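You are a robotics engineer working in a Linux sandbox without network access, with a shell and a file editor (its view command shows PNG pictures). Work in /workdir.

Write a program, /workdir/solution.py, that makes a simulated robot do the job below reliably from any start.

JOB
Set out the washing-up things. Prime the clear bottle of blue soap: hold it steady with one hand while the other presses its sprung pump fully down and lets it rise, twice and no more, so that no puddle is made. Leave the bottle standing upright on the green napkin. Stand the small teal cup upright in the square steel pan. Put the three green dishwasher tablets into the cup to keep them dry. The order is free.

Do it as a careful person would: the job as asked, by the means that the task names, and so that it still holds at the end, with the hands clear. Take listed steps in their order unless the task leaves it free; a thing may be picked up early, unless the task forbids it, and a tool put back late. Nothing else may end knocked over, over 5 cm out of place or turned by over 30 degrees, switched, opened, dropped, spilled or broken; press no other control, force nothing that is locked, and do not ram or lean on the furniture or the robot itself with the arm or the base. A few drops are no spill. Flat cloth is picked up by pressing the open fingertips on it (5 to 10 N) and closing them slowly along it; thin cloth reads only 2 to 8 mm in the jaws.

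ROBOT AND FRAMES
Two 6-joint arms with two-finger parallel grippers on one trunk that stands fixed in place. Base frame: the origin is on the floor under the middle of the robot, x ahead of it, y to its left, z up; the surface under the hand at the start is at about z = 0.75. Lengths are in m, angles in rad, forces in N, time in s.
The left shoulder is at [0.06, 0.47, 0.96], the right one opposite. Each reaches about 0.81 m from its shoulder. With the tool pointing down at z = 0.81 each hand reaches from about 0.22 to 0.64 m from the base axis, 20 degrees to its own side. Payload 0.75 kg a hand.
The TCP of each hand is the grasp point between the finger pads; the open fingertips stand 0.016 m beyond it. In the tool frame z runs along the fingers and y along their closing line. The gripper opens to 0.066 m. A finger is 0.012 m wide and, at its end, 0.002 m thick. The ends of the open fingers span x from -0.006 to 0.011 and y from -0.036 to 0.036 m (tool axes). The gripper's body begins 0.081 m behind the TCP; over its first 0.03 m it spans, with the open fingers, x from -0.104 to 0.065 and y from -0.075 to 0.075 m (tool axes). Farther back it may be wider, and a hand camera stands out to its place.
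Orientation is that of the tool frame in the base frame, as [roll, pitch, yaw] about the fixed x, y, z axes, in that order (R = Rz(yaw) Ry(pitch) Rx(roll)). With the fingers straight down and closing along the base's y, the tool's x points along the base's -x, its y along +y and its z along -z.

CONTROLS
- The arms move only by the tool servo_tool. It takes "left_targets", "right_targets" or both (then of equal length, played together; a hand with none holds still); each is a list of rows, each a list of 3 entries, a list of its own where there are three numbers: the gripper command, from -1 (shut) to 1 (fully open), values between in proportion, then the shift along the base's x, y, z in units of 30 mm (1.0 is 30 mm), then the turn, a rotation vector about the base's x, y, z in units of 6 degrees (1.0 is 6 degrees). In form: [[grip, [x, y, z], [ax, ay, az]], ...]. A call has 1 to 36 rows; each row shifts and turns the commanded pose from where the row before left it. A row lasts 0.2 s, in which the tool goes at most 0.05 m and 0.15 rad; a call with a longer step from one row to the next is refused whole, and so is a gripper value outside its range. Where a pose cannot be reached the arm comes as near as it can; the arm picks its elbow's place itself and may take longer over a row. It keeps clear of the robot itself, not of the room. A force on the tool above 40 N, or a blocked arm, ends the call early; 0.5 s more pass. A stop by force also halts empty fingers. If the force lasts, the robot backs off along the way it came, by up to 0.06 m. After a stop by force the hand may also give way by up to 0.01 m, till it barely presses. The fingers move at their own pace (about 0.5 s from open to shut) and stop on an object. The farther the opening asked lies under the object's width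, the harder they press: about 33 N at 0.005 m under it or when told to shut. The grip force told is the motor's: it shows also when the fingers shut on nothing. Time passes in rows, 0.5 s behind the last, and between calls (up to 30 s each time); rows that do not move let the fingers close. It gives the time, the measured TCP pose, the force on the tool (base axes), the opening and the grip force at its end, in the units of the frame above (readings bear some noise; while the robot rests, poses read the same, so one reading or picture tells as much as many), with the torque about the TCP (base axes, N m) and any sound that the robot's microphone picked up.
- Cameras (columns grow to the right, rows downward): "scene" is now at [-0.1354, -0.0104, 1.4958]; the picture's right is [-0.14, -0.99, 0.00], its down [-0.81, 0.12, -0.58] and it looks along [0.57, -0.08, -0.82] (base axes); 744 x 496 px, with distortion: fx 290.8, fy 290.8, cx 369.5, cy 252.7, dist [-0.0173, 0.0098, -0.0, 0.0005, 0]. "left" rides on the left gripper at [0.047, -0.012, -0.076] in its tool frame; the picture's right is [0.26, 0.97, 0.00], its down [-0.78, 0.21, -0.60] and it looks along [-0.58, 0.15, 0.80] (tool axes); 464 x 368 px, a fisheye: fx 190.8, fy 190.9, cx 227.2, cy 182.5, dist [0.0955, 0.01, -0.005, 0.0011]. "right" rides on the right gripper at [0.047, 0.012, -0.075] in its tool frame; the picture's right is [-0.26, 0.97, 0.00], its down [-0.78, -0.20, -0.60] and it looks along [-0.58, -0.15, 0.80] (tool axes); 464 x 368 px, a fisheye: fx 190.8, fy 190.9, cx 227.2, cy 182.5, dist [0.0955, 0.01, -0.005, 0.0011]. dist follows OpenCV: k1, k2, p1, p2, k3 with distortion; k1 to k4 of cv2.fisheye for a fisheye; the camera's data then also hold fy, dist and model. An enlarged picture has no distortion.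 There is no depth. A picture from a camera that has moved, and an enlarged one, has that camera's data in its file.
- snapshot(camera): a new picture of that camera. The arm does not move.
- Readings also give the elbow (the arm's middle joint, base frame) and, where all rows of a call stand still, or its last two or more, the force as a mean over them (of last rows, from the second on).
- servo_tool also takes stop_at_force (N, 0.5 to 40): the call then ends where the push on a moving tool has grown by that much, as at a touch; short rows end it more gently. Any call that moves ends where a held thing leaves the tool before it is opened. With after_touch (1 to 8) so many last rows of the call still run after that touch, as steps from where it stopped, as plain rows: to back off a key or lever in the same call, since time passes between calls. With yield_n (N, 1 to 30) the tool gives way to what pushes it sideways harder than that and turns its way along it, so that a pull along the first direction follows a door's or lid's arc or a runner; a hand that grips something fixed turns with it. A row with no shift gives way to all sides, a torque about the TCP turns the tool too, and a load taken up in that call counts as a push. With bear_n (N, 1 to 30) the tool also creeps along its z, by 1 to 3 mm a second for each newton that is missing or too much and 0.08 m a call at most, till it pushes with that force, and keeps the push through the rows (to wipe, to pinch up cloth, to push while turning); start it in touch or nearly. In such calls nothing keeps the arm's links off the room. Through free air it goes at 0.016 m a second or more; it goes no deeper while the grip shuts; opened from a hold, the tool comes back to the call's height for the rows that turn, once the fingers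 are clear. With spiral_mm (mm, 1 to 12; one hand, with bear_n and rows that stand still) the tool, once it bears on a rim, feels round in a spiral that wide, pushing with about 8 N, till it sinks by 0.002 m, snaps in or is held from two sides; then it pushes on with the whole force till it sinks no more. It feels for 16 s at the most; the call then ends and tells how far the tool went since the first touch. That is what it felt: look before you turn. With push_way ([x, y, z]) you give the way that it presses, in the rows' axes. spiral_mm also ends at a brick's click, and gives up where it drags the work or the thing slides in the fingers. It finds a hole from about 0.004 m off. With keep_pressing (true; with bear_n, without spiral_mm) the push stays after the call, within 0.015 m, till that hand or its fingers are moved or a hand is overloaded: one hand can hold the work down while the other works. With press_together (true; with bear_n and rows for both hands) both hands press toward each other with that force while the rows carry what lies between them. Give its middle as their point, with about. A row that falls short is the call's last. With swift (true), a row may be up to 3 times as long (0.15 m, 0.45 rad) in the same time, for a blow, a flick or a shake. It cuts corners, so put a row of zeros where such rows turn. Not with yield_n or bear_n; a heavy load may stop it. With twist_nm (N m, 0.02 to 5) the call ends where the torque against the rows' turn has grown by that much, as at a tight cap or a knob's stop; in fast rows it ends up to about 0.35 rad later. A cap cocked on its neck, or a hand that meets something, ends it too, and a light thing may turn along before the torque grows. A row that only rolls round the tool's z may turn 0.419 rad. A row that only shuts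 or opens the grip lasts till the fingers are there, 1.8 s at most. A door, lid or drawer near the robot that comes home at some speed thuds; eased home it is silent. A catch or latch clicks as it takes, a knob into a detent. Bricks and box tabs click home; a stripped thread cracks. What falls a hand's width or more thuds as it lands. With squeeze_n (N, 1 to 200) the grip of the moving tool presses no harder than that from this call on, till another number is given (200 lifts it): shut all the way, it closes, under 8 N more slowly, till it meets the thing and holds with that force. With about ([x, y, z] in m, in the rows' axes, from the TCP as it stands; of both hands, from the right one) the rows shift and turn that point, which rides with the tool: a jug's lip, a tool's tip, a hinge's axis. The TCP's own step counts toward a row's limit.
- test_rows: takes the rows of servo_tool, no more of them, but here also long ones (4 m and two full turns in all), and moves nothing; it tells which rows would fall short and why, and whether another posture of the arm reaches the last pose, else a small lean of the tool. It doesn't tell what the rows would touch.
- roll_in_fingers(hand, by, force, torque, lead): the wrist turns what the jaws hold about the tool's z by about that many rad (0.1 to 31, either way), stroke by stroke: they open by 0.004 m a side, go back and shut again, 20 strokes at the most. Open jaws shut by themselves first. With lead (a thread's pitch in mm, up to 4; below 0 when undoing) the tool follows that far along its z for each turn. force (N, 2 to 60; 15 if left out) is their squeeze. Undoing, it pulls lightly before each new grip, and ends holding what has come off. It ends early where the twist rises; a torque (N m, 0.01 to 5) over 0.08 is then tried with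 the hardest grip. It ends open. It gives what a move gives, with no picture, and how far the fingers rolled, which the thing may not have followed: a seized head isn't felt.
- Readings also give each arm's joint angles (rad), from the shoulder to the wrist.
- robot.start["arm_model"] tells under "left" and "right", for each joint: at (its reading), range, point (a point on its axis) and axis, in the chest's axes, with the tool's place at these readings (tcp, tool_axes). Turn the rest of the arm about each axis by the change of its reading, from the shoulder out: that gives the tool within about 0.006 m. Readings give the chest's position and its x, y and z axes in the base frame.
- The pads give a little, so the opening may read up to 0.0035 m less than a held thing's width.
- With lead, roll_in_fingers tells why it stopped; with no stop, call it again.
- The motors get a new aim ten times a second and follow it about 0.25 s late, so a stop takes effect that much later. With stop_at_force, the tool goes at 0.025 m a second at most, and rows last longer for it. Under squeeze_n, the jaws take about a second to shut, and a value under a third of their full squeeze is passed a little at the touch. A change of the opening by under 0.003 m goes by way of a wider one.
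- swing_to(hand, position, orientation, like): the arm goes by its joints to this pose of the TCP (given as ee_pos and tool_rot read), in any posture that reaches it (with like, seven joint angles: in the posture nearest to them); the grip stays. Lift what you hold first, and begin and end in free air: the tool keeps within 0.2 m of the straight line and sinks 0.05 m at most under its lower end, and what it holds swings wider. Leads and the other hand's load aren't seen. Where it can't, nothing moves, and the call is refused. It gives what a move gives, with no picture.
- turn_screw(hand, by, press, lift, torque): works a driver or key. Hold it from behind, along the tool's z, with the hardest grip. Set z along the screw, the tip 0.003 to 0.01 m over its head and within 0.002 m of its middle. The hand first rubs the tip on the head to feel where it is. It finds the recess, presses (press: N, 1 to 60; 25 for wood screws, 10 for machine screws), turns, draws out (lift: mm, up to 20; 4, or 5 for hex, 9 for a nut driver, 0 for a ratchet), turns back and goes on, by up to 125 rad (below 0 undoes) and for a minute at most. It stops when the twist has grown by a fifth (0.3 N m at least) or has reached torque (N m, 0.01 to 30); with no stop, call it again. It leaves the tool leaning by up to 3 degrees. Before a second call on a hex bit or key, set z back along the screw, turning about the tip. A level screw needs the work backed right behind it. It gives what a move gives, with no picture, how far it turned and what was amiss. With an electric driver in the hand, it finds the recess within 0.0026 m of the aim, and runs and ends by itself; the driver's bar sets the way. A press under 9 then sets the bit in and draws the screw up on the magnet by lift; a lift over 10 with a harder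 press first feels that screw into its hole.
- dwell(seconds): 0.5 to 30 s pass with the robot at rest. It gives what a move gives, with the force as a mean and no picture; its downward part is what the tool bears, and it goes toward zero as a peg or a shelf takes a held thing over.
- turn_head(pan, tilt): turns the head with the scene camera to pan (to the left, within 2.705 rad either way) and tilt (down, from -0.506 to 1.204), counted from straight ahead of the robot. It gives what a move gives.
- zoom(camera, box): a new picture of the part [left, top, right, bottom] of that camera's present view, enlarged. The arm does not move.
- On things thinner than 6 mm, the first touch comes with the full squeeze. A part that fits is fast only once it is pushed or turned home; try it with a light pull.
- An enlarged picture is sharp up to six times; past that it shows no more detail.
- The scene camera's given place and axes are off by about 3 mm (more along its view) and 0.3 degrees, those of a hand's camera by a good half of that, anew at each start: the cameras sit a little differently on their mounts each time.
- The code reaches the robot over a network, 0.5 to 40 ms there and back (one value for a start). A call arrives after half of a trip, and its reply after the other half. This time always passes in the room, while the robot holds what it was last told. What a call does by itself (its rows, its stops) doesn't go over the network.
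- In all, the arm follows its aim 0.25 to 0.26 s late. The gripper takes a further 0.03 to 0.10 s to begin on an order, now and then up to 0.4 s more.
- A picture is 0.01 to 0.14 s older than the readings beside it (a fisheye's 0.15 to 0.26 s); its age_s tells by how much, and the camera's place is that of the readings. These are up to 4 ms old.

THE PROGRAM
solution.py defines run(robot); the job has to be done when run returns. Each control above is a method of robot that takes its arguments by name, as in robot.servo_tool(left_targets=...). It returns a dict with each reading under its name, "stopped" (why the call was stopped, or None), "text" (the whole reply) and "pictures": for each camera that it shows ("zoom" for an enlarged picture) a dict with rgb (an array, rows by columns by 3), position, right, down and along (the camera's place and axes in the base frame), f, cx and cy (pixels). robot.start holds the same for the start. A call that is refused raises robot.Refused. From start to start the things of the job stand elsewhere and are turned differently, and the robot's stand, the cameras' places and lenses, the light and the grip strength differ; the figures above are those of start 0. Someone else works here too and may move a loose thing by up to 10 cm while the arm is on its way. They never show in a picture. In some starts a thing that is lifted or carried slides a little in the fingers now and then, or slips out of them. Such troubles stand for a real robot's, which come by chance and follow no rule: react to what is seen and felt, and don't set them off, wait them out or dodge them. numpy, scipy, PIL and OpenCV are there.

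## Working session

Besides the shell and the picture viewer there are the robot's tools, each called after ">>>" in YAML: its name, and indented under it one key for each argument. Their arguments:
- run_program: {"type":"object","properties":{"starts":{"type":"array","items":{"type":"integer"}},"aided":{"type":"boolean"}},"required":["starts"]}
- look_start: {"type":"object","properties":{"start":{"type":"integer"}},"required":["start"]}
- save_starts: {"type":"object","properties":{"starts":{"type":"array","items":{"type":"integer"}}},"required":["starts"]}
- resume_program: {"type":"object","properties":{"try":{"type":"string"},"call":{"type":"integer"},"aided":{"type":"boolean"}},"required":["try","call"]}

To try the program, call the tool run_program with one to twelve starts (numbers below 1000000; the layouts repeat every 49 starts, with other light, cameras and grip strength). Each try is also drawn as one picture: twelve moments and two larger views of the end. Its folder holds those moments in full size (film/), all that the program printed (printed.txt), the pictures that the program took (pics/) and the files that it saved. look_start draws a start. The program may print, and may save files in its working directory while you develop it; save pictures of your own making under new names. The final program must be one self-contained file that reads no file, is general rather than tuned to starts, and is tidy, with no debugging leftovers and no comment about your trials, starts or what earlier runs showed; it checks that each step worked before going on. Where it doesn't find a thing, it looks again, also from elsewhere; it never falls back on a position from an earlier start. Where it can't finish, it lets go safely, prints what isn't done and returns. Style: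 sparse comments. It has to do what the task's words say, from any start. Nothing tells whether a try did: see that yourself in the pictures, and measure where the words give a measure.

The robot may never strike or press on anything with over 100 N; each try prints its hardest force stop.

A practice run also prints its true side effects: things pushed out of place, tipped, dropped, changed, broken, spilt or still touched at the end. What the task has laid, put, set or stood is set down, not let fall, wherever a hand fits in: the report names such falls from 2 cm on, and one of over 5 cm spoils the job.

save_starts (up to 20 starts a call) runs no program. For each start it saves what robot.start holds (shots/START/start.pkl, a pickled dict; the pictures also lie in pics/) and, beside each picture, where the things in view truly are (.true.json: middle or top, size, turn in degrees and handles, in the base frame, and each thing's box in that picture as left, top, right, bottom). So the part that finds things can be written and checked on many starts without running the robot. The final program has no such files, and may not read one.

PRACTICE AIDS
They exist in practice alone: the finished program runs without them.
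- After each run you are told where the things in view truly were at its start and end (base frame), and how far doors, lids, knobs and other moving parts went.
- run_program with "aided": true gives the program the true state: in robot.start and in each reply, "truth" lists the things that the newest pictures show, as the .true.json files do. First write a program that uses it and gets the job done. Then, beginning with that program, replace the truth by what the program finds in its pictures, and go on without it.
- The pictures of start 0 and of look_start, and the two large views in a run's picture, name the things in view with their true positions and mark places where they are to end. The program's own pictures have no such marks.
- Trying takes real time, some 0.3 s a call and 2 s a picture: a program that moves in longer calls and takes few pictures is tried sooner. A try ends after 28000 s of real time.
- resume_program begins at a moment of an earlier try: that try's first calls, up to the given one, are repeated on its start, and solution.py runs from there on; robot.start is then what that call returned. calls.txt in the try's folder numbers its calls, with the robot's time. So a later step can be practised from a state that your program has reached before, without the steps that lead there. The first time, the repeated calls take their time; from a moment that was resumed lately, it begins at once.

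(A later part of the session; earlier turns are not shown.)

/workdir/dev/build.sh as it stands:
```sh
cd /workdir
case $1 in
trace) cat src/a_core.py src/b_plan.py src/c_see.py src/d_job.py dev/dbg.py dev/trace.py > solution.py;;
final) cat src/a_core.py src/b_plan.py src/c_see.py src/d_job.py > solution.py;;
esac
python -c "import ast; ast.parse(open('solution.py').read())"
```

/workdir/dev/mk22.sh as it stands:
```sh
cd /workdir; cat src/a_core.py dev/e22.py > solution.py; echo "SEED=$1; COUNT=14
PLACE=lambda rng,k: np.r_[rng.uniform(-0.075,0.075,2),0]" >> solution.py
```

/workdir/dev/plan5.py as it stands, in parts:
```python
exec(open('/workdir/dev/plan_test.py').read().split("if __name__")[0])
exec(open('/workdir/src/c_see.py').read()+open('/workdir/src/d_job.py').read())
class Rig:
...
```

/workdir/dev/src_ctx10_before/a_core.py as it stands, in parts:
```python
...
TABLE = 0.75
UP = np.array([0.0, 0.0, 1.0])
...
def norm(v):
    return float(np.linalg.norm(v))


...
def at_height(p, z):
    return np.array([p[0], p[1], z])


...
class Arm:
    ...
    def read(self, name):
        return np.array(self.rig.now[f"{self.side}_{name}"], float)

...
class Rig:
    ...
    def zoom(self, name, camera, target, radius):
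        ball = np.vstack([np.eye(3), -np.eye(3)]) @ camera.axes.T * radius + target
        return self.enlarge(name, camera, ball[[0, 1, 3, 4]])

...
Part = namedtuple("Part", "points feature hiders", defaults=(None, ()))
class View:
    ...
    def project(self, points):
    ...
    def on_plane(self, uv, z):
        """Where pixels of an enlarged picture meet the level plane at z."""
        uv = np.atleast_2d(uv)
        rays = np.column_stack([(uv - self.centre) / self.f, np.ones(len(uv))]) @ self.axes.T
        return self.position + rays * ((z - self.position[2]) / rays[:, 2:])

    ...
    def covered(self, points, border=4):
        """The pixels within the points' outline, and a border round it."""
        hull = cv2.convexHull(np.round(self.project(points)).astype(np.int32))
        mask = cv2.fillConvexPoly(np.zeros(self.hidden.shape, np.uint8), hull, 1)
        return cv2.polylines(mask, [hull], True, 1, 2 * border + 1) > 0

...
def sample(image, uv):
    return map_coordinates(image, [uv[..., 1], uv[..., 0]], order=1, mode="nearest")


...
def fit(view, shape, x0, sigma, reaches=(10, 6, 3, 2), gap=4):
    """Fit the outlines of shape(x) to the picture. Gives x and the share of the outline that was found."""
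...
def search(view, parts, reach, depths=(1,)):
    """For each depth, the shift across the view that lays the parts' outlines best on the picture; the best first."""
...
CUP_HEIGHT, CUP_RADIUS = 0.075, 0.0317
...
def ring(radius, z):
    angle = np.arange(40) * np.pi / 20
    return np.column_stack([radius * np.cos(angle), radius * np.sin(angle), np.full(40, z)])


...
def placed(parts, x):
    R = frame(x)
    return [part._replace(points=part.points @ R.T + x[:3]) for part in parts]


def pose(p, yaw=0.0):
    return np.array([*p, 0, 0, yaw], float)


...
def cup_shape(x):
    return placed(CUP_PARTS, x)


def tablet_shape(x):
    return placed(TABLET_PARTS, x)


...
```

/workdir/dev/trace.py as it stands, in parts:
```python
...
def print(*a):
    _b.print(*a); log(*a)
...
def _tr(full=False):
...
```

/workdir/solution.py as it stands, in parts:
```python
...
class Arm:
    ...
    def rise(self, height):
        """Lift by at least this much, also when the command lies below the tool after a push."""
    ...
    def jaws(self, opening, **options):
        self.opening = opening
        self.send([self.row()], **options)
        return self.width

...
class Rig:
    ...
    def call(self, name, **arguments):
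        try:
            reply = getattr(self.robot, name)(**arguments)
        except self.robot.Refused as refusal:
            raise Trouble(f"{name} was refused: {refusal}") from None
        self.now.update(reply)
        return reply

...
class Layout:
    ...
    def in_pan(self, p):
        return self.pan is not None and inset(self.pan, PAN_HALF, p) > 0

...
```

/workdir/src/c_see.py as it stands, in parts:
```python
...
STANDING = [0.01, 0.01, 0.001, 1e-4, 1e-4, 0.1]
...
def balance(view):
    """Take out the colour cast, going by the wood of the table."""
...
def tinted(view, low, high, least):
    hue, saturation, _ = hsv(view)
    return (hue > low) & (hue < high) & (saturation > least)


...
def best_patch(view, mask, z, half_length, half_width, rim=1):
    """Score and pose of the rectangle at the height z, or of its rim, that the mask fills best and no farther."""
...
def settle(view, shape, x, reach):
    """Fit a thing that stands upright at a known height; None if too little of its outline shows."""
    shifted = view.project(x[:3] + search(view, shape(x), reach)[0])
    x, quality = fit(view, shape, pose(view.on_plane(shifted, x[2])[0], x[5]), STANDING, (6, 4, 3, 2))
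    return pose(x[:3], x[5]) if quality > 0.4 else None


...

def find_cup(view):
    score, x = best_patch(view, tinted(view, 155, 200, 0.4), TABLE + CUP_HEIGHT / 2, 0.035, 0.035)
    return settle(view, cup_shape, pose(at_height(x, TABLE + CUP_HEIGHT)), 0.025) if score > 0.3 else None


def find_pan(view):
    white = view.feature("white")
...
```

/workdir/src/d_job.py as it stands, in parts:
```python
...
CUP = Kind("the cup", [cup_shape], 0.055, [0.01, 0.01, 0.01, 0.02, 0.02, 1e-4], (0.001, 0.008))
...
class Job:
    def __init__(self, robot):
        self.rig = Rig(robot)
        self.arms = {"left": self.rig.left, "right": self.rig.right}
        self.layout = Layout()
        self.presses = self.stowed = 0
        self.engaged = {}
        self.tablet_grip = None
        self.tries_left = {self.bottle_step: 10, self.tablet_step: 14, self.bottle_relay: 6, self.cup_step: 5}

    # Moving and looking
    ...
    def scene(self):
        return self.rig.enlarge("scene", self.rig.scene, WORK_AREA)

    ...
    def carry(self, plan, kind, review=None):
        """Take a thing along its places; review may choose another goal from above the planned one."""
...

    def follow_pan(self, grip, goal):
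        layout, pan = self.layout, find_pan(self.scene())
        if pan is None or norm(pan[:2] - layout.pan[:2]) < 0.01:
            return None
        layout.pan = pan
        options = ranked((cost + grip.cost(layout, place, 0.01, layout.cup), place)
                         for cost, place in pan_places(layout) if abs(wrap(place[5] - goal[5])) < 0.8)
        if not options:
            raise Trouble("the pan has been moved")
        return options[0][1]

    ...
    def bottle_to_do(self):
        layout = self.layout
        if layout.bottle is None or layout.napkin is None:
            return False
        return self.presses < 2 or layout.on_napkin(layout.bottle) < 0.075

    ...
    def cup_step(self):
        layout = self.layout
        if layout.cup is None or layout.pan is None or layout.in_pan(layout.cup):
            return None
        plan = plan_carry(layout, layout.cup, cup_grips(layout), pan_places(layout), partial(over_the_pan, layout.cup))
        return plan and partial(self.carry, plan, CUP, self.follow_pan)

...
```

```bash
cd /workdir && tail -32 runs/098_start5023/calls.txt | cut -c1-160; ls runs/098_start5023/pics | tail -14; python - <<'E'
import cv2,glob,numpy as np
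fs=sorted(glob.glob('runs/098_start5023/pics/*.png'))[-6:]
ims=[cv2.putText(cv2.resize(cv2.imread(f),(640,440)),f[-12:],(5,20),0,0.7,(0,255,255),2) for f in fs]
cv2.imwrite('/tmp/a.png',np.vstack([np.hstack(ims[:3]),np.hstack(ims[3:])]))
E
```

```text
233 247.0 s zoom
234 247.9 s servo_tool
235 248.0 s zoom
236 248.9 s servo_tool
237 248.9 s zoom
238 249.9 s servo_tool
239 251.2 s servo_tool
240 252.2 s servo_tool
241 253.5 s servo_tool
242 254.4 s servo_tool
243 255.8 s swing_to
244 255.9 s zoom
245 259.1 s servo_tool
246 260.4 s swing_to
247 261.7 s swing_to
248 262.6 s servo_tool
249 262.6 s zoom
250 263.8 s servo_tool
251 263.8 s zoom
252 265.0 s servo_tool
253 265.0 s zoom
254 266.2 s servo_tool
255 267.1 s servo_tool
256 268.6 s servo_tool
257 270.4 s servo_tool
258 271.7 s servo_tool
259 272.6 s servo_tool
260 273.7 s servo_tool
261 275.1 s servo_tool
262 276.4 s swing_to
263 277.7 s swing_to
264 277.7 s zoom
263_zoom.json
263_zoom.png
265_zoom.json
265_zoom.png
273_zoom.json
273_zoom.png
278_zoom.json
278_zoom.png
280_zoom.json
280_zoom.png
282_zoom.json
282_zoom.png
294_zoom.json
294_zoom.png
```

View /tmp/a.png

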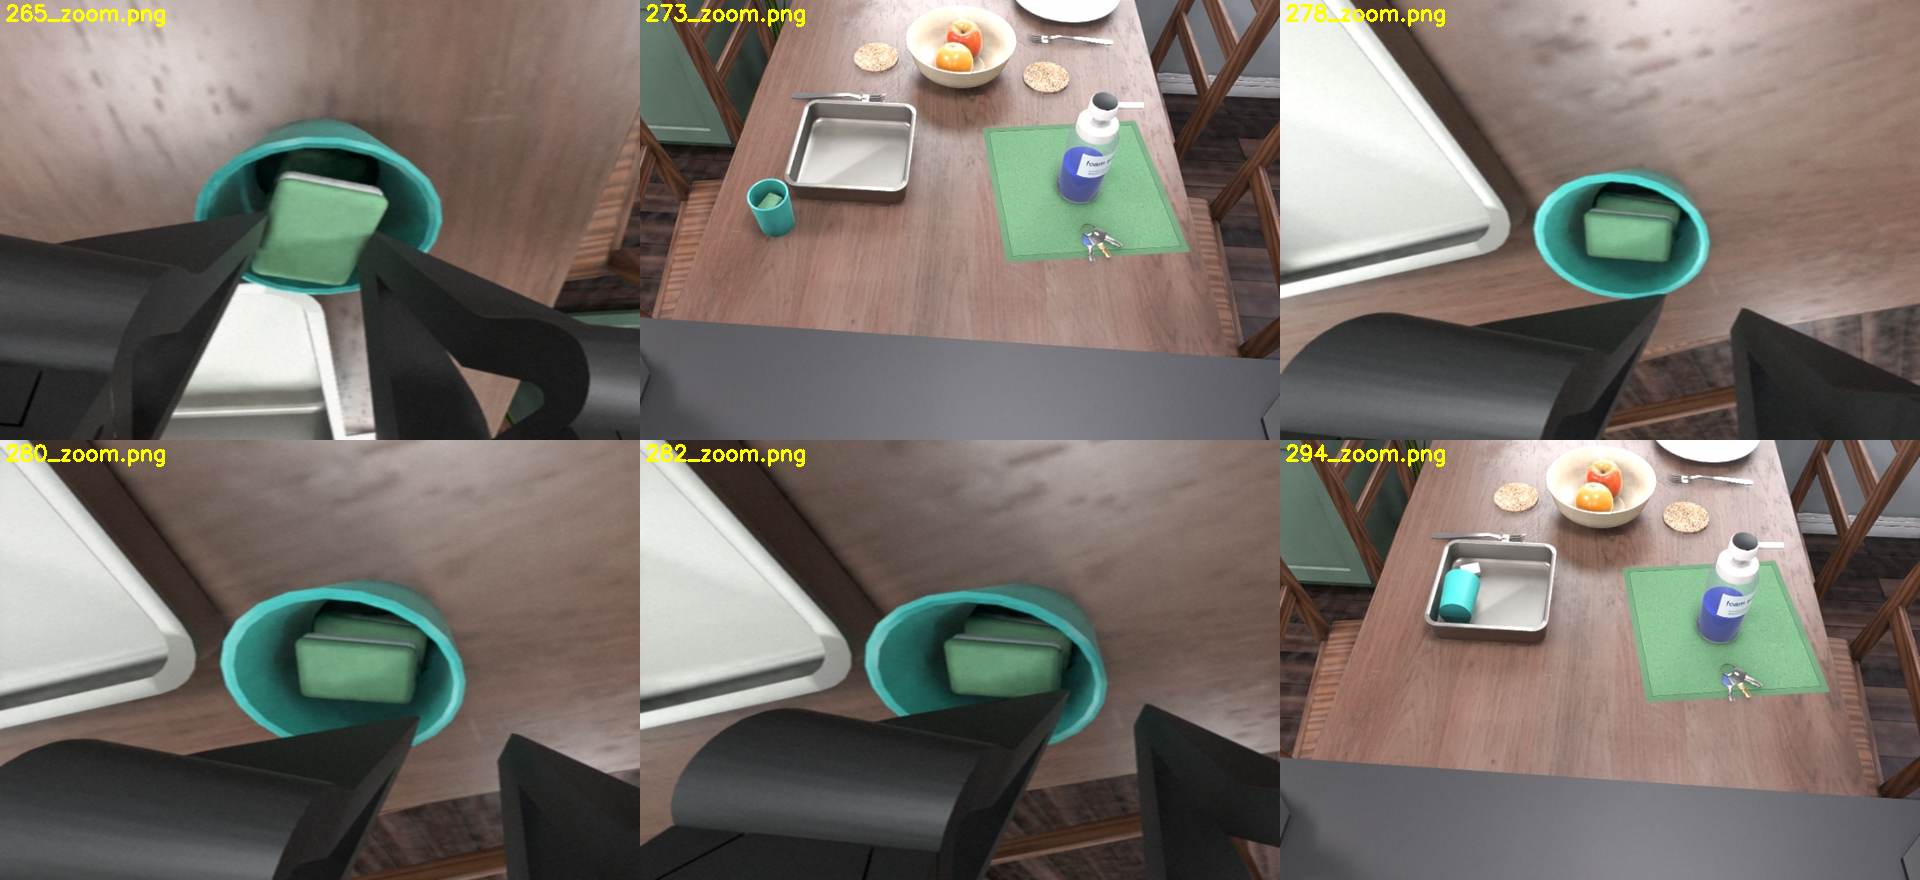

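```bash
cd /workdir && cat > dev/t_cupq.py <<'E'
import sys, glob, json, numpy as np, cv2
from multiprocessing import Pool
src = ''.join(open(f'src/{n}.py').read() for n in ('a_core', 'b_plan', 'c_see', 'd_job'))
exec(src)
cv2.setNumThreads(1)
def load(f):
    d = json.load(open(f[:-4] + '.json')); d['rgb'] = cv2.imread(f)[:, :, ::-1]; return d
def scenes(d):
    return [f for f in sorted(glob.glob(d + '/pics/*zoom.png')) if json.load(open(f[:-4] + '.json'))['position'][2] > 1.4]
def one(f):
    view = View(load(f)); balance(view)
    score, x = best_patch(view, tinted(view, 155, 200, 0.4), TABLE + CUP_HEIGHT / 2, 0.035, 0.035)
    x = pose(at_height(x, TABLE + CUP_HEIGHT))
    shifted = view.project(x[:3] + search(view, cup_shape(x), 0.025)[0])
    x, q = fit(view, cup_shape, pose(view.on_plane(shifted, x[2])[0], x[5]), STANDING, (6, 4, 3, 2))
    teal = tinted(view, 155, 200, 0.4)
    inside = view.covered(cup_shape(x)[0].points, 0); wide = view.covered(cup_shape(x)[0].points, 2); near = view.covered(cup_shape(x)[0].points, 25)
    return f, score, q, (teal & near & ~wide).sum() / inside.sum(), (teal & inside).sum() / inside.sum()
if __name__ == '__main__':
    fs = []
    for d in sorted(sum((glob.glob(a) for a in sys.argv[1:]), [])):
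        s = scenes(d); fs += [s[0], s[-1]] if s else []
    R = Pool(8).map(one, fs)
    R.sort(key=lambda r: r[2])
    for r in R[:10]: print(r[0], *('%.2f' % v for v in r[1:]))
    print(len(R), np.percentile([r[2] for r in R], [5, 25, 50, 75]))
    R.sort(key=lambda r: -r[3])
    for r in R[:5]: print(r[0], *('%.2f' % v for v in r[1:]))
E
nproc; time python dev/t_cupq.py 'runs/09[78]_*' 'runs/08[05]_*' 'runs/079_*' 'runs/05[17]_*' 'runs/047_*'
```

```text
2
runs/098_start5023/pics/294_zoom.png 0.70 0.41 0.05 0.84
runs/047_start2036/pics/006_zoom.png 0.67 0.51 0.00 0.91
runs/098_start5014/pics/005_zoom.png 0.67 0.52 0.00 0.92
runs/051_start2084/pics/005_zoom.png 0.66 0.52 0.00 0.90
runs/098_start5022/pics/005_zoom.png 0.66 0.54 0.00 0.90
runs/097_start5004/pics/005_zoom.png 0.66 0.55 0.00 0.91
runs/057_start3055/pics/005_zoom.png 0.67 0.55 0.00 0.91
runs/085_start4035/pics/005_zoom.png 0.66 0.55 0.00 0.91
runs/057_start3066/pics/005_zoom.png 0.67 0.55 0.00 0.91
runs/085_start4036/pics/005_zoom.png 0.66 0.55 0.00 0.90
176 [0.55319149 0.69007937 0.75       0.89583333]
runs/098_start5023/pics/294_zoom.png 0.70 0.41 0.05 0.84
runs/047_start2036/pics/006_zoom.png 0.67 0.51 0.00 0.91
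runs/098_start5014/pics/005_zoom.png 0.67 0.52 0.00 0.92
runs/051_start2084/pics/005_zoom.png 0.66 0.52 0.00 0.90
runs/098_start5022/pics/005_zoom.png 0.66 0.54 0.00 0.90
real	0m30.154s
user	0m54.365s
sys	0m3.150s
```

```bash
cd /workdir && cat > dev/t_cupv.py <<'E'
exec(open('dev/t_cupq.py').read().split("def one")[0])
ims = []
for f in ['runs/098_start5023/pics/294_zoom.png', 'runs/047_start2036/pics/006_zoom.png', 'runs/098_start5014/pics/005_zoom.png', 'runs/051_start2084/pics/005_zoom.png', scenes('runs/098_start5022')[-1], scenes('runs/098_start5014')[-1], scenes('runs/097_start5008')[-1], scenes('runs/097_start5005')[-1]]:
    view = View(load(f)); balance(view)
    score, x = best_patch(view, tinted(view, 155, 200, 0.4), TABLE + CUP_HEIGHT / 2, 0.035, 0.035)
    x = pose(at_height(x, TABLE + CUP_HEIGHT))
    shifted = view.project(x[:3] + search(view, cup_shape(x), 0.025)[0])
    x, q = fit(view, cup_shape, pose(view.on_plane(shifted, x[2])[0], x[5]), STANDING, (6, 4, 3, 2))
    c = view.project(x[:3] - 0.035 * UP)[0].astype(int); K = 5
    im = cv2.resize(np.uint8(np.clip(view.rgb[c[1] - 45:c[1] + 45, c[0] - 45:c[0] + 45, ::-1], 0, 255)), None, fx=K, fy=K, interpolation=cv2.INTER_CUBIC)
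    for pts in (cup_shape(x)[0].points, ring(CUP_RADIUS - 0.003, 0) + x[:3]):
        hull = cv2.convexHull(((view.project(pts) - c + 45.5) * K).astype(np.float32))[:, 0]
        cv2.polylines(im, [np.round(hull * 16).astype(np.int32)], True, (0, 0, 255), 1, cv2.LINE_AA, 4)
    ims.append(cv2.putText(im, '%.2f' % q, (5, 20), 0, 0.7, (0, 255, 255), 2))
cv2.imwrite('/tmp/a.png', np.vstack([np.hstack(ims[:4]), np.hstack(ims[4:])]))
E
python dev/t_cupv.py
```

```text
(no output)
```

View /tmp/a.png

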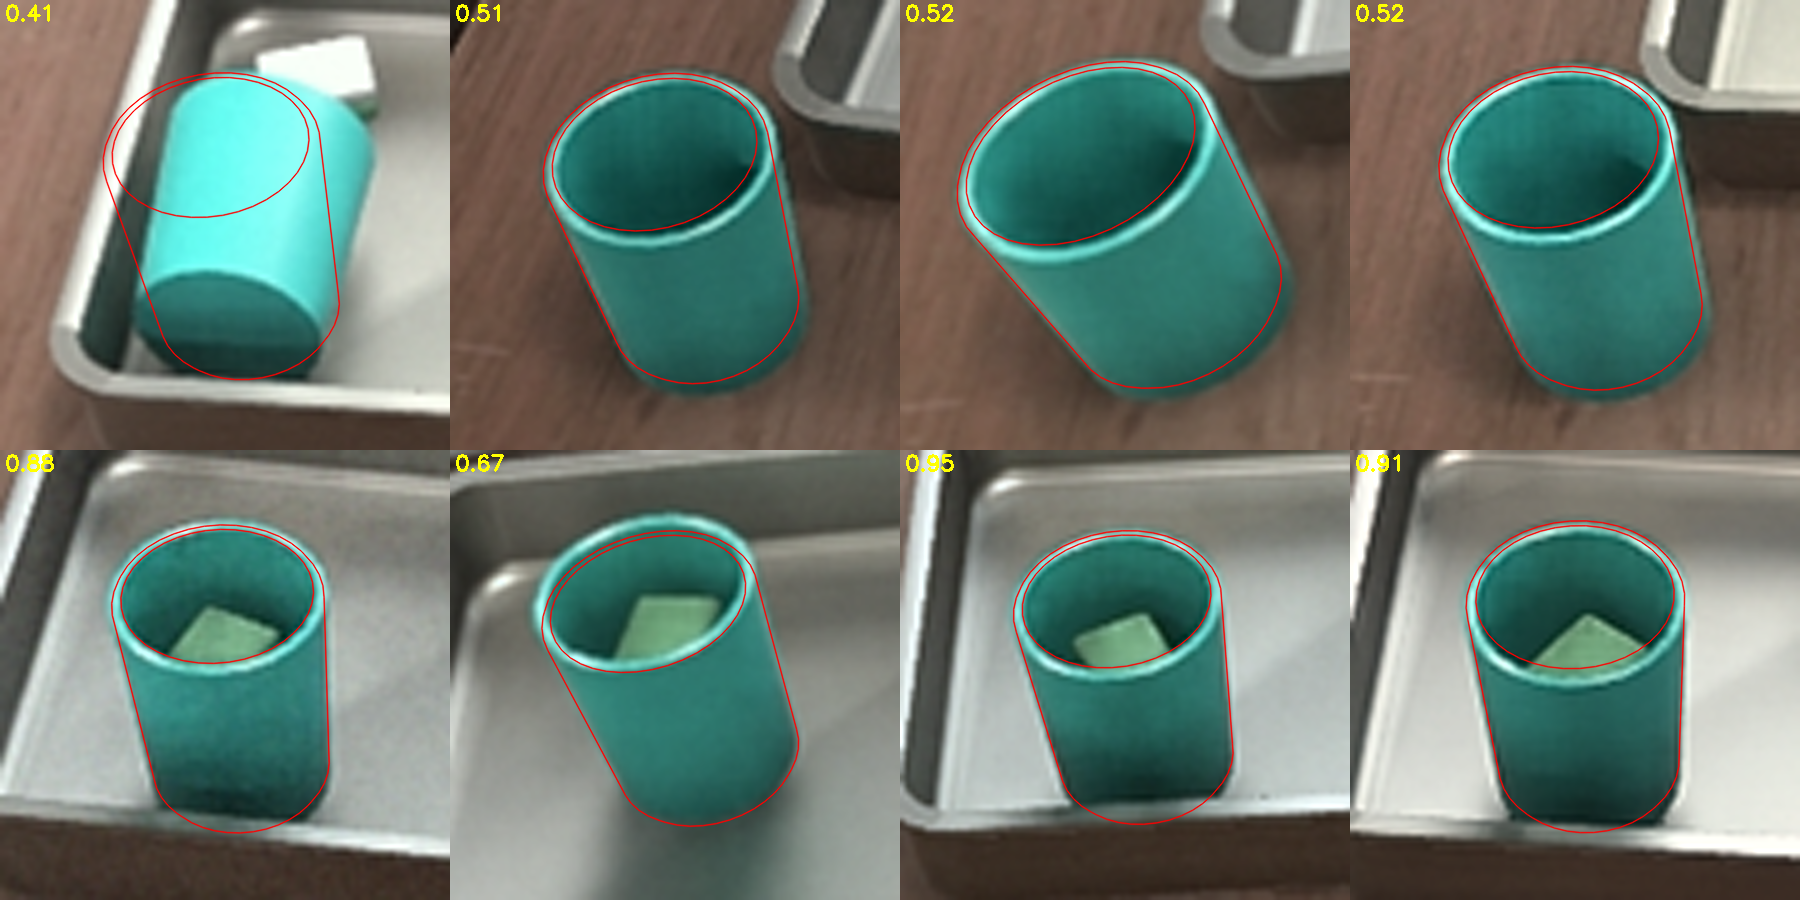

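```bash
cd /workdir && cat > dev/t_cupm.py <<'E'
exec(open('dev/t_cupq.py').read().split("def one")[0])
def one(f):
    view = View(load(f)); balance(view)
    score, x = best_patch(view, tinted(view, 155, 200, 0.4), TABLE + CUP_HEIGHT / 2, 0.035, 0.035)
    cup = settle(view, cup_shape, pose(at_height(x, TABLE + CUP_HEIGHT)), 0.025) if score > 0.3 else None
    if cup is None: return f, 9, 9, 9
    blue = [sample(view.rgb[..., 2], view.project(ring(r, 0) + cup[:3])) for r in (0.021, 0.028, 0.03, 0.032)]
    ratio = np.max(blue[1:], 0) / (blue[0] + 1)
    return f, *np.percentile(ratio, (25, 40, 50))
if __name__ == '__main__':
    fs = []
    for d in sorted(sum((glob.glob(a) for a in sys.argv[1:]), [])):
        s = scenes(d); fs += [s[0], s[len(s) // 2], s[-2], s[-1]] if len(s) > 2 else []
    R = Pool(2).map(one, fs)
    R.sort(key=lambda r: r[1])
    for r in R[:10]: print(r[0], *('%.2f' % v for v in r[1:]))
    print(len(R), np.percentile([r[1] for r in R], [5, 25, 50, 75]), [r[0] for r in R if r[1] == 9])
E
time python dev/t_cupm.py 'runs/09[78]_*' 'runs/08[05]_*' 'runs/079_*' 'runs/05[17]_*' 'runs/047_*'
```

```text
runs/079_start3133/pics/283_zoom.png 0.79 0.98 1.03
runs/085_start4037/pics/249_zoom.png 0.80 0.98 1.05
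runs/085_start4034/pics/300_zoom.png 0.81 1.06 1.18
runs/047_start2025/pics/309_zoom.png 0.81 1.06 1.14
runs/057_start3061/pics/302_zoom.png 0.82 0.91 1.05
runs/097_start5009/pics/288_zoom.png 0.83 0.97 1.09
runs/098_start5020/pics/309_zoom.png 0.83 0.98 1.07
runs/085_start4036/pics/271_zoom.png 0.84 1.03 1.08
runs/098_start5013/pics/299_zoom.png 0.84 1.01 1.05
runs/047_start2024/pics/305_zoom.png 0.84 0.95 1.01
352 [0.93158148 1.51151085 1.72605544 1.7975181 ] ['runs/057_start3062/pics/269_zoom.png', 'runs/057_start3067/pics/278_zoom.png', 'runs/080_start4028/pics/263_zoom.png', 'runs/080_start4029/pics/301_zoom.png', 'runs/085_start4031/pics/259_zoom.png', 'runs/085_start4033/pics/303_zoom.png', 'runs/098_start5022/pics/252_zoom.png']
real	0m50.252s
user	1m33.928s
sys	0m4.754s
```

```bash
cd /workdir && cat > dev/t_cupm.py <<'E'
exec(open('dev/t_cupq.py').read().split("def one")[0])
def one(f):
    view = View(load(f)); balance(view)
    score, x = best_patch(view, tinted(view, 155, 200, 0.4), TABLE + CUP_HEIGHT / 2, 0.035, 0.035)
    cup = settle(view, cup_shape, pose(at_height(x, TABLE + CUP_HEIGHT)), 0.025) if score > 0.3 else None
    if cup is None: return f, 9, 9, 9, 0
    out = []
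    for r in (0.027, 0.028, 0.029):
        shape = lambda x: placed([Part(ring(r, 0), "black")], x)
        shifted = view.project(cup[:3] + search(view, shape(cup), 0.01)[0])
        x, q = fit(view, shape, pose(view.on_plane(shifted, cup[2])[0], 0), STANDING, (6, 4, 3, 2))
        out.append(q)
    return f, *out, norm(x[:2] - cup[:2]) * 1e3
if __name__ == '__main__':
    fs = []
    for d in sorted(sum((glob.glob(a) for a in sys.argv[1:]), [])):
        s = scenes(d); fs += [s[0], s[len(s) // 2], s[-3], s[-1]] if len(s) > 2 else []
    R = Pool(2).map(one, fs)
    R.sort(key=lambda r: r[2])
    for r in R[:10]: print(r[0], *('%.2f' % v for v in r[1:]))
    print(len(R), np.percentile([r[1:] for r in R], [1, 5, 25, 50, 75, 95], axis=0), [r[0] for r in R if r[1] == 9])
E
time python dev/t_cupm.py 'runs/09[78]_*' 'runs/08[05]_*' 'runs/079_*' 'runs/05[17]_*' 'runs/047_*'
```

```text
runs/098_start5023/pics/294_zoom.png 0.00 0.00 0.00 2.94
runs/085_start4040/pics/494_zoom.png 0.55 0.52 0.50 9.60
runs/079_start3124/pics/345_zoom.png 0.54 0.66 0.63 2.27
runs/079_start3130/pics/331_zoom.png 0.68 0.69 0.74 2.91
runs/051_start2100/pics/279_zoom.png 0.68 0.72 0.70 1.35
runs/080_start4022/pics/302_zoom.png 0.85 0.82 0.83 2.25
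runs/079_start3128/pics/277_zoom.png 0.87 0.84 0.84 3.08
runs/047_start2024/pics/316_zoom.png 0.83 0.84 0.85 1.71
runs/085_start4039/pics/235_zoom.png 0.68 0.84 0.85 1.52
runs/097_start5002/pics/283_zoom.png 0.77 0.84 0.88 1.69
352 [[0.62925    0.70579327 0.71929293 0.24066557]
 [0.71221198 0.8645977  0.86206897 0.57813423]
 [0.86666667 0.93333333 0.92857143 1.54722412]
 [0.93333333 1.         1.         2.07204155]
 [1.         1.         1.         2.6544314 ]
 [1.         1.         1.         3.31219694]] []
real	0m57.411s
user	1m47.586s
sys	0m5.052s
```

```bash
cd /workdir && python - <<'E'
s=open('src/c_see.py').read()
s=s.replace('''def find_cup(view):
    score, x = best_patch(view, tinted(view, 155, 200, 0.4), TABLE + CUP_HEIGHT / 2, 0.035, 0.035)
    return settle(view, cup_shape, pose(at_height(x, TABLE + CUP_HEIGHT)), 0.025) if score > 0.3 else None
''','''def find_cup(view):
    """The cup if it stands upright; a lying one can have the same outline, but not the dark mouth on top."""
    score, x = best_patch(view, tinted(view, 155, 200, 0.4), TABLE + CUP_HEIGHT / 2, 0.035, 0.035)
    cup = settle(view, cup_shape, pose(at_height(x, TABLE + CUP_HEIGHT)), 0.025) if score > 0.3 else None
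    return None if cup is None or settle(view, mouth_shape, cup, 0.01) is None else cup
''')
open('src/c_see.py','w').write(s)
s=open('src/a_core.py').read()
s=s.replace('''def tablet_shape(x):''','''def mouth_shape(x):
    return placed([Part(ring(0.028, 0), "black")], x)


def tablet_shape(x):''')
open('src/a_core.py','w').write(s)
E
cat > dev/t_cupv.py <<'E'
exec(open('dev/t_cupq.py').read().split("def one")[0])
ims = []
for f in ['runs/085_start4040/pics/494_zoom.png', 'runs/079_start3124/pics/345_zoom.png', 'runs/079_start3130/pics/331_zoom.png', 'runs/051_start2100/pics/279_zoom.png']:
    view = View(load(f)); balance(view)
    x = find_cup(view); y = settle(view, mouth_shape, x, 0.01)
    c = view.project(x[:3] - 0.035 * UP)[0].astype(int); K = 5
    im = cv2.resize(np.uint8(np.clip(view.rgb[c[1] - 45:c[1] + 45, c[0] - 45:c[0] + 45, ::-1], 0, 255)), None, fx=K, fy=K, interpolation=cv2.INTER_CUBIC)
    for pts, col in ((cup_shape(x)[0].points, (0, 0, 255)), (mouth_shape(y)[0].points, (0, 255, 255))):
        hull = cv2.convexHull(((view.project(pts) - c + 45.5) * K).astype(np.float32))[:, 0]
        cv2.polylines(im, [np.round(hull * 16).astype(np.int32)], True, col, 1, cv2.LINE_AA, 4)
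    ims.append(im)
cv2.imwrite('/tmp/a.png', np.hstack(ims))
E
python dev/t_cupv.py; tail -22 runs/098_start5022/calls.txt
```

```text
212 220.4 s servo_tool
213 220.4 s zoom
214 221.6 s servo_tool
215 221.6 s zoom
216 222.7 s servo_tool
217 222.7 s zoom
218 223.9 s servo_tool
219 224.8 s servo_tool
220 226.3 s servo_tool
221 227.8 s servo_tool
222 229.9 s servo_tool
223 229.9 s zoom
224 232.3 s servo_tool
225 235.5 s servo_tool
226 236.8 s servo_tool
227 237.9 s servo_tool
228 239.0 s servo_tool
229 240.1 s servo_tool
230 241.4 s servo_tool
231 242.8 s swing_to
232 244.1 s swing_to
233 244.2 s zoom
```

View /tmp/a.png

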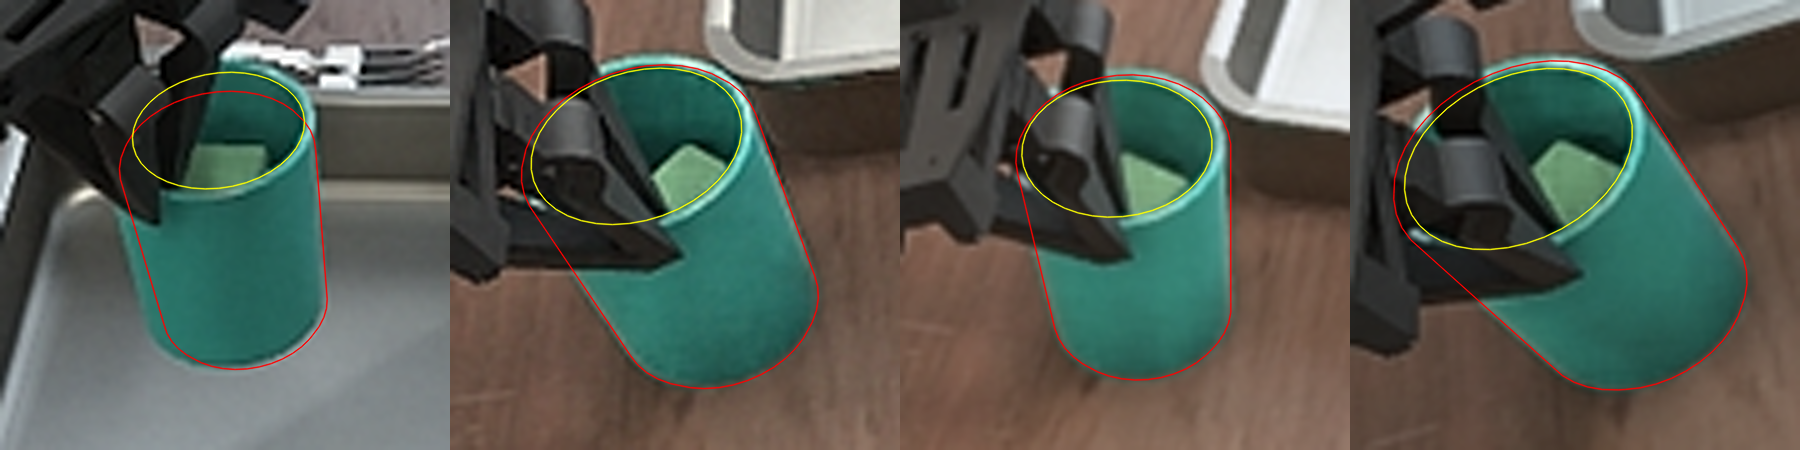

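```bash
cd /workdir && cat dev/resume.py; python - <<'E'
s=open('src/d_job.py').read()
s=s.replace('''        self.tablet_grip = None
        self.tries_left''','''        self.tablet_grip = None
        self.cup_set_down = False
        self.tries_left''')
s=s.replace('''    def follow_pan(self, grip, goal):''','''    def carry_cup(self, plan):
        self.carry(plan, CUP, self.follow_pan)
        self.cup_set_down = True

    def follow_pan(self, grip, goal):''')
s=s.replace('''        layout = self.layout
        if layout.cup is None or layout.pan is None or layout.in_pan(layout.cup):
            return None''','''        """A cup that has only fallen into the pan is also taken up and set down."""
        layout = self.layout
        if layout.cup is None or layout.pan is None or (self.cup_set_down and layout.in_pan(layout.cup)):
            return None''')
s=s.replace("partial(self.carry, plan, CUP, self.follow_pan)","partial(self.carry_cup, plan)")
open('src/d_job.py','w').write(s)
E
cat > dev/x2.py <<'E'

PRESSES, STOWED = 2, 3
def SETUP(job):
    arm = job.rig.left
    arm.jaws(0.02); job.rig.call('dwell', seconds=1); arm.rise(0.03)
    job.scene(); print('after drop', _tr(True))
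E
sh dev/build.sh trace && cat dev/resume.py dev/x2.py >> solution.py
```

```text
def run(robot):
    start = dict(robot.dwell(seconds=0.5)); start['pictures'] = {}
    for cam in ('scene', 'left', 'right'):
        start['pictures'][cam] = robot.snapshot(camera=cam)['pictures'][cam]
    class Proxy:
        def __getattr__(s, n): return start if n == 'start' else getattr(robot, n)
    job = Job(Proxy())
    job.presses, job.stowed = PRESSES, STOWED
    SETUP(job)
    job.run()
```

>>> resume_program:
  try: "098_start5022"
  call: 222
  aided: true

```text
start 5022: the program ran to its end; ended at 272 s after 46 calls; force stops 0; side effects: none; picture: runs/099_start5022/film.png
truly, at the start (base frame, m): hand soap bottle middle [0.478, 0.032, 0.828], turned 87.0 degrees; hand soap pump middle [0.482, 0.032, 0.928], slid to -0.0 (shut 0.0, open 0.013); green napkin middle [0.57, -0.21, 0.75], its own corners [[0.697, -0.041, 0.75], [0.4, -0.083, 0.75], [0.442, -0.379, 0.75], [0.739, -0.338, 0.75]], 100% lying open; brush cup middle [0.45, 0.3, 0.788], turned 180.0 degrees; cakepan top [0.6, 0.19, 0.754], turned -180.0 degrees; dishwasher tablet middle [0.335, 0.196, 0.758], turned 84.0 degrees; dishwasher tablet middle [0.297, 0.024, 0.758], turned 116.0 degrees; dishwasher tablet middle [0.35, 0.095, 0.758], turned -42.0 degrees; cake pan middle [0.6, 0.19, 0.772], turned -180.0 degrees; bunch of keys middle [0.45, -0.23, 0.754], turned -150.0 degrees
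truly, at the end (base frame, m): hand soap bottle middle [0.569, -0.219, 0.829], turned -13.0 degrees; hand soap pump middle [0.568, -0.223, 0.929], slid to -0.0 (shut 0.0, open 0.013); green napkin middle [0.57, -0.21, 0.75], its own corners [[0.697, -0.041, 0.75], [0.4, -0.083, 0.75], [0.443, -0.379, 0.75], [0.739, -0.337, 0.75]], 100% lying open; brush cup middle [0.591, 0.189, 0.792], turned 173.0 degrees; cakepan top [0.6, 0.19, 0.754], turned 180.0 degrees; dishwasher tablet middle [0.588, 0.191, 0.798], turned 159.0 degrees; bunch of keys middle [0.45, -0.23, 0.754], turned -150.0 degrees
truly, parts that move: hand soap pump slides from 0 (shut) to 13 (open) mm: -0 at the start, -0 to 13 on the way, -0 at the end
after drop bot 569 -219 750 t0; pump 0.0; nap 570 -210 1.00; cup 556 210 754 t0; tab 553 209 790 t0; pan 600 190 750 t0; key 450 -230 748 t4
Done.
```

```bash
cd /workdir && for d in runs/079_start31*; do echo $d; awk '/CARRY.*cup/{f=1} f' $d/trace.txt | grep -E "CARRY|HOVER|INHAND" | cut -c1-120 | head -7; done | head -64
```

```text
runs/079_start3122
CARRY t=227 call 230 the cup left lift 0.063 to [574.8 151.8] turn 40
  HOVER off [ 1.3  0.2 -2.2] stretch 0.413 dt 1.5
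  d063 INHAND cup [-0.9  4.   0. ] lean [0.1 0.1] q 0.91 
  HOVER off [ 0.5  0.3 -3.7] stretch 0.465 dt 1.8
  d064 INHAND cup [-2.2  3.1 -0.3] lean [0.1 0.1] q 0.92 
  HOVER off [-2.  1. -4.] stretch 0.529 dt 1.8
  d065 INHAND cup [-3.1  1.9 -0.4] lean [0.1 0.1] q 0.92 
runs/079_start3123
CARRY t=264 call 260 the cup left lift 0.063 to [538.1 200. ] turn 0
  HOVER off [ 2.2 -3.4  0.9] stretch 0.366 dt 1.5
  d071 INHAND cup [-2.   0.   2.8] lean [0.2 1.2] q 0.98 
  HOVER off [ 2.7 -0.4  1.2] stretch 0.451 dt 2.5
  d072 INHAND cup [-2.4 -0.1  3.1] lean [0.3 1.3] q 0.95 
  HOVER off [ 0.2 -1.1 -0.3] stretch 0.537 dt 2.8
  d073 INHAND cup [-2.5 -0.1  3.3] lean [0.3 1.4] q 0.97 
runs/079_start3124
CARRY t=318 call 296 the cup left lift 0.063 to [601.9 163.4] turn 20
  HOVER off [ 2.5  0.9 -4.1] stretch 0.448 dt 1.6
  d081 INHAND cup [-0.5  2.   2.6] lean [-0.1 -0.1] q 0.91 
  HOVER off [-2.2 -0.6 -0.5] stretch 0.502 dt 1.6
  d082 INHAND cup [-0.9  2.2  2.3] lean [-0.  -0.1] q 0.89 
  HOVER off [ 0.9  0.2 -4.1] stretch 0.559 dt 2.1
  d083 INHAND cup [-1.2  1.7  2.3] lean [-0.  -0.1] q 0.90 
runs/079_start3125
CARRY t=226 call 223 the cup left lift 0.063 to [558.  210.7] turn -0
  HOVER off [ 1.3 -1.3 -0.9] stretch 0.424 dt 1.5
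  d063 INHAND cup [-4.   0.3  3.2] lean [0.1 0.7] q 0.85 
  HOVER off [-1.   0.  -3.4] stretch 0.487 dt 1.7
  d064 INHAND cup [-4.6  0.7  3.7] lean [-0.   0.8] q 0.82 
  HOVER off [ 1.2  1.8 -3.1] stretch 0.555 dt 2.2
  d065 INHAND cup [-4.9  0.7  4.3] lean [0.  0.7] q 0.82 
runs/079_start3126
CARRY t=231 call 223 the cup left lift 0.063 to [523.7 158.9] turn -0
  HOVER off [ 2.3 -4.4  2.1] stretch 0.404 dt 1.5
  d065 INHAND cup [-1.4 -1.1  1.6] lean [0.2 1.2] q 0.97 
  HOVER off [ 1.3  1.7 -1.6] stretch 0.474 dt 2.3
  d066 INHAND cup [-1.6 -1.2  1.7] lean [0.3 1.3] q 0.95 
  HOVER off [ 0.2 -1.4 -2.5] stretch 0.551 dt 2.2
  d067 INHAND cup [-1.3 -1.2  1.3] lean [0.3 1.4] q 0.95 
runs/079_start3127
CARRY t=223 call 237 the cup left lift 0.063 to [570.2 160.3] turn 20
  HOVER off [ 3.7 -0.1 -2.7] stretch 0.422 dt 1.5
  d068 INHAND cup [-0.9  4.6  4.4] lean [-0.1 -0. ] q 0.91 
  HOVER off [-2.6  0.6 -2. ] stretch 0.472 dt 1.6
  d069 INHAND cup [-1.5  4.5  4.3] lean [-0.1 -0.1] q 0.90 
  HOVER off [-0.1  0.  -2.5] stretch 0.533 dt 1.8
  d070 INHAND cup [-2.4  4.3  3.8] lean [-0.1 -0.1] q 0.91 
runs/079_start3128
CARRY t=213 call 228 the cup left lift 0.063 to [513.6 167. ] turn 0
CARRY t=232 call 247 the cup left lift 0.063 to [513.7 167. ] turn -0
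  HOVER off [ 0.8 -0.9  0.4] stretch 0.354 dt 1.5
  d065 INHAND cup [-1.5  1.   0.8] lean [0.7 0.7] q 0.74 
  HOVER off [-0.2  1.1 -4. ] stretch 0.441 dt 1.8
  d066 INHAND cup [-1.2  1.1  0.3] lean [0.6 0.6] q 0.73 
  HOVER off [ 0.3 -2.6  1. ] stretch 0.530 dt 2.7
runs/079_start3129
CARRY t=221 call 229 the cup left lift 0.063 to [577.7 154.3] turn 40
  HOVER off [-0.2 -0.2  0.2] stretch 0.416 dt 2.0
  d065 INHAND cup [-1.1  4.2  3.4] lean [-0.1  0. ] q 0.92 
  HOVER off [ 2.1 -1.1 -3.3] stretch 0.475 dt 1.8
  d066 INHAND cup [-2.4  3.3  3.6] lean [-0.1 -0.1] q 0.92 
  HOVER off [-0.1 -1.3 -0.4] stretch 0.539 dt 2.9
  d067 INHAND cup [-3.3  3.   3.3] lean [-0.1 -0.1] q 0.91 
```

```bash
cd /workdir; ls; ls src dev; wc -l src/*; cat dev/build.sh
```

```text
dev
pics
runs
shots
solution.py
src
start0
dev:
an1.py
brief.sh
build.sh
cache0.pkl
cache1.pkl
cmp.txt
colstat.py
dbg.py
e1.py
e10.py
e11.py
e12.py
e13.py
e14.py
e15.py
e16.py
e17.py
e18.py
e19.py
e2.py
e20.py
e21.py
e22.py
e23.py
e24.py
e25.py
e26.py
e3.py
e4.py
e5.py
e6.py
e7.py
e8.py
e9.py
f0.txt
f1.txt
far.py
far2.py
final_080.py
final_085.py
final_097.py
geo.py
geo2.py
geo3.py
geo4.py
hooked.py
lib0.py
lock.py
m0.png
m12.png
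m24.png
m36.png
mk22.sh
mont.py
mount_test.py
nap.py
only_bottle.py
p0.txt
p0_old.txt
p1.txt
p1_old.txt
pan_fit.py
plan2.py
plan3.py
plan4.py
plan5.py
plan_test.py
pnp.py
probe_swing.py
probe_swing2.py
probe_swing3.py
rel_base.py
resume.py
see_all.py
see_cmp.py
see_low.py
see_show.py
see_test.py
show.py
src_ctx10_before
src_ctx8_before
src_ctx9_before
summ.py
surv.py
t1.py
t10.py
t11.py
t12.py
t13.py
t14.py
t15.py
t16.py
t17.py
t18.py
t6.py
t7.py
t8.py
t9.py
t_cupm.py
t_cupq.py
t_cupv.py
t_slip.py
t_slip2.py
tab_cache.py
tab_show.py
tab_test.py
tabfit.py
tabfit2.py
trace.py
truth_survey.py
v.png
v1.png
vis0.py
x1.py
x2.py

src:
a_core.py
b_plan.py
c_see.py
d_job.py
  578 src/a_core.py
  363 src/b_plan.py
  196 src/c_see.py
  440 src/d_job.py
 1577 total
cd /workdir
case $1 in
trace) cat src/a_core.py src/b_plan.py src/c_see.py src/d_job.py dev/dbg.py dev/trace.py > solution.py;;
final) cat src/a_core.py src/b_plan.py src/c_see.py src/d_job.py > solution.py;;
esac
python -c "import ast; ast.parse(open('solution.py').read())"
```

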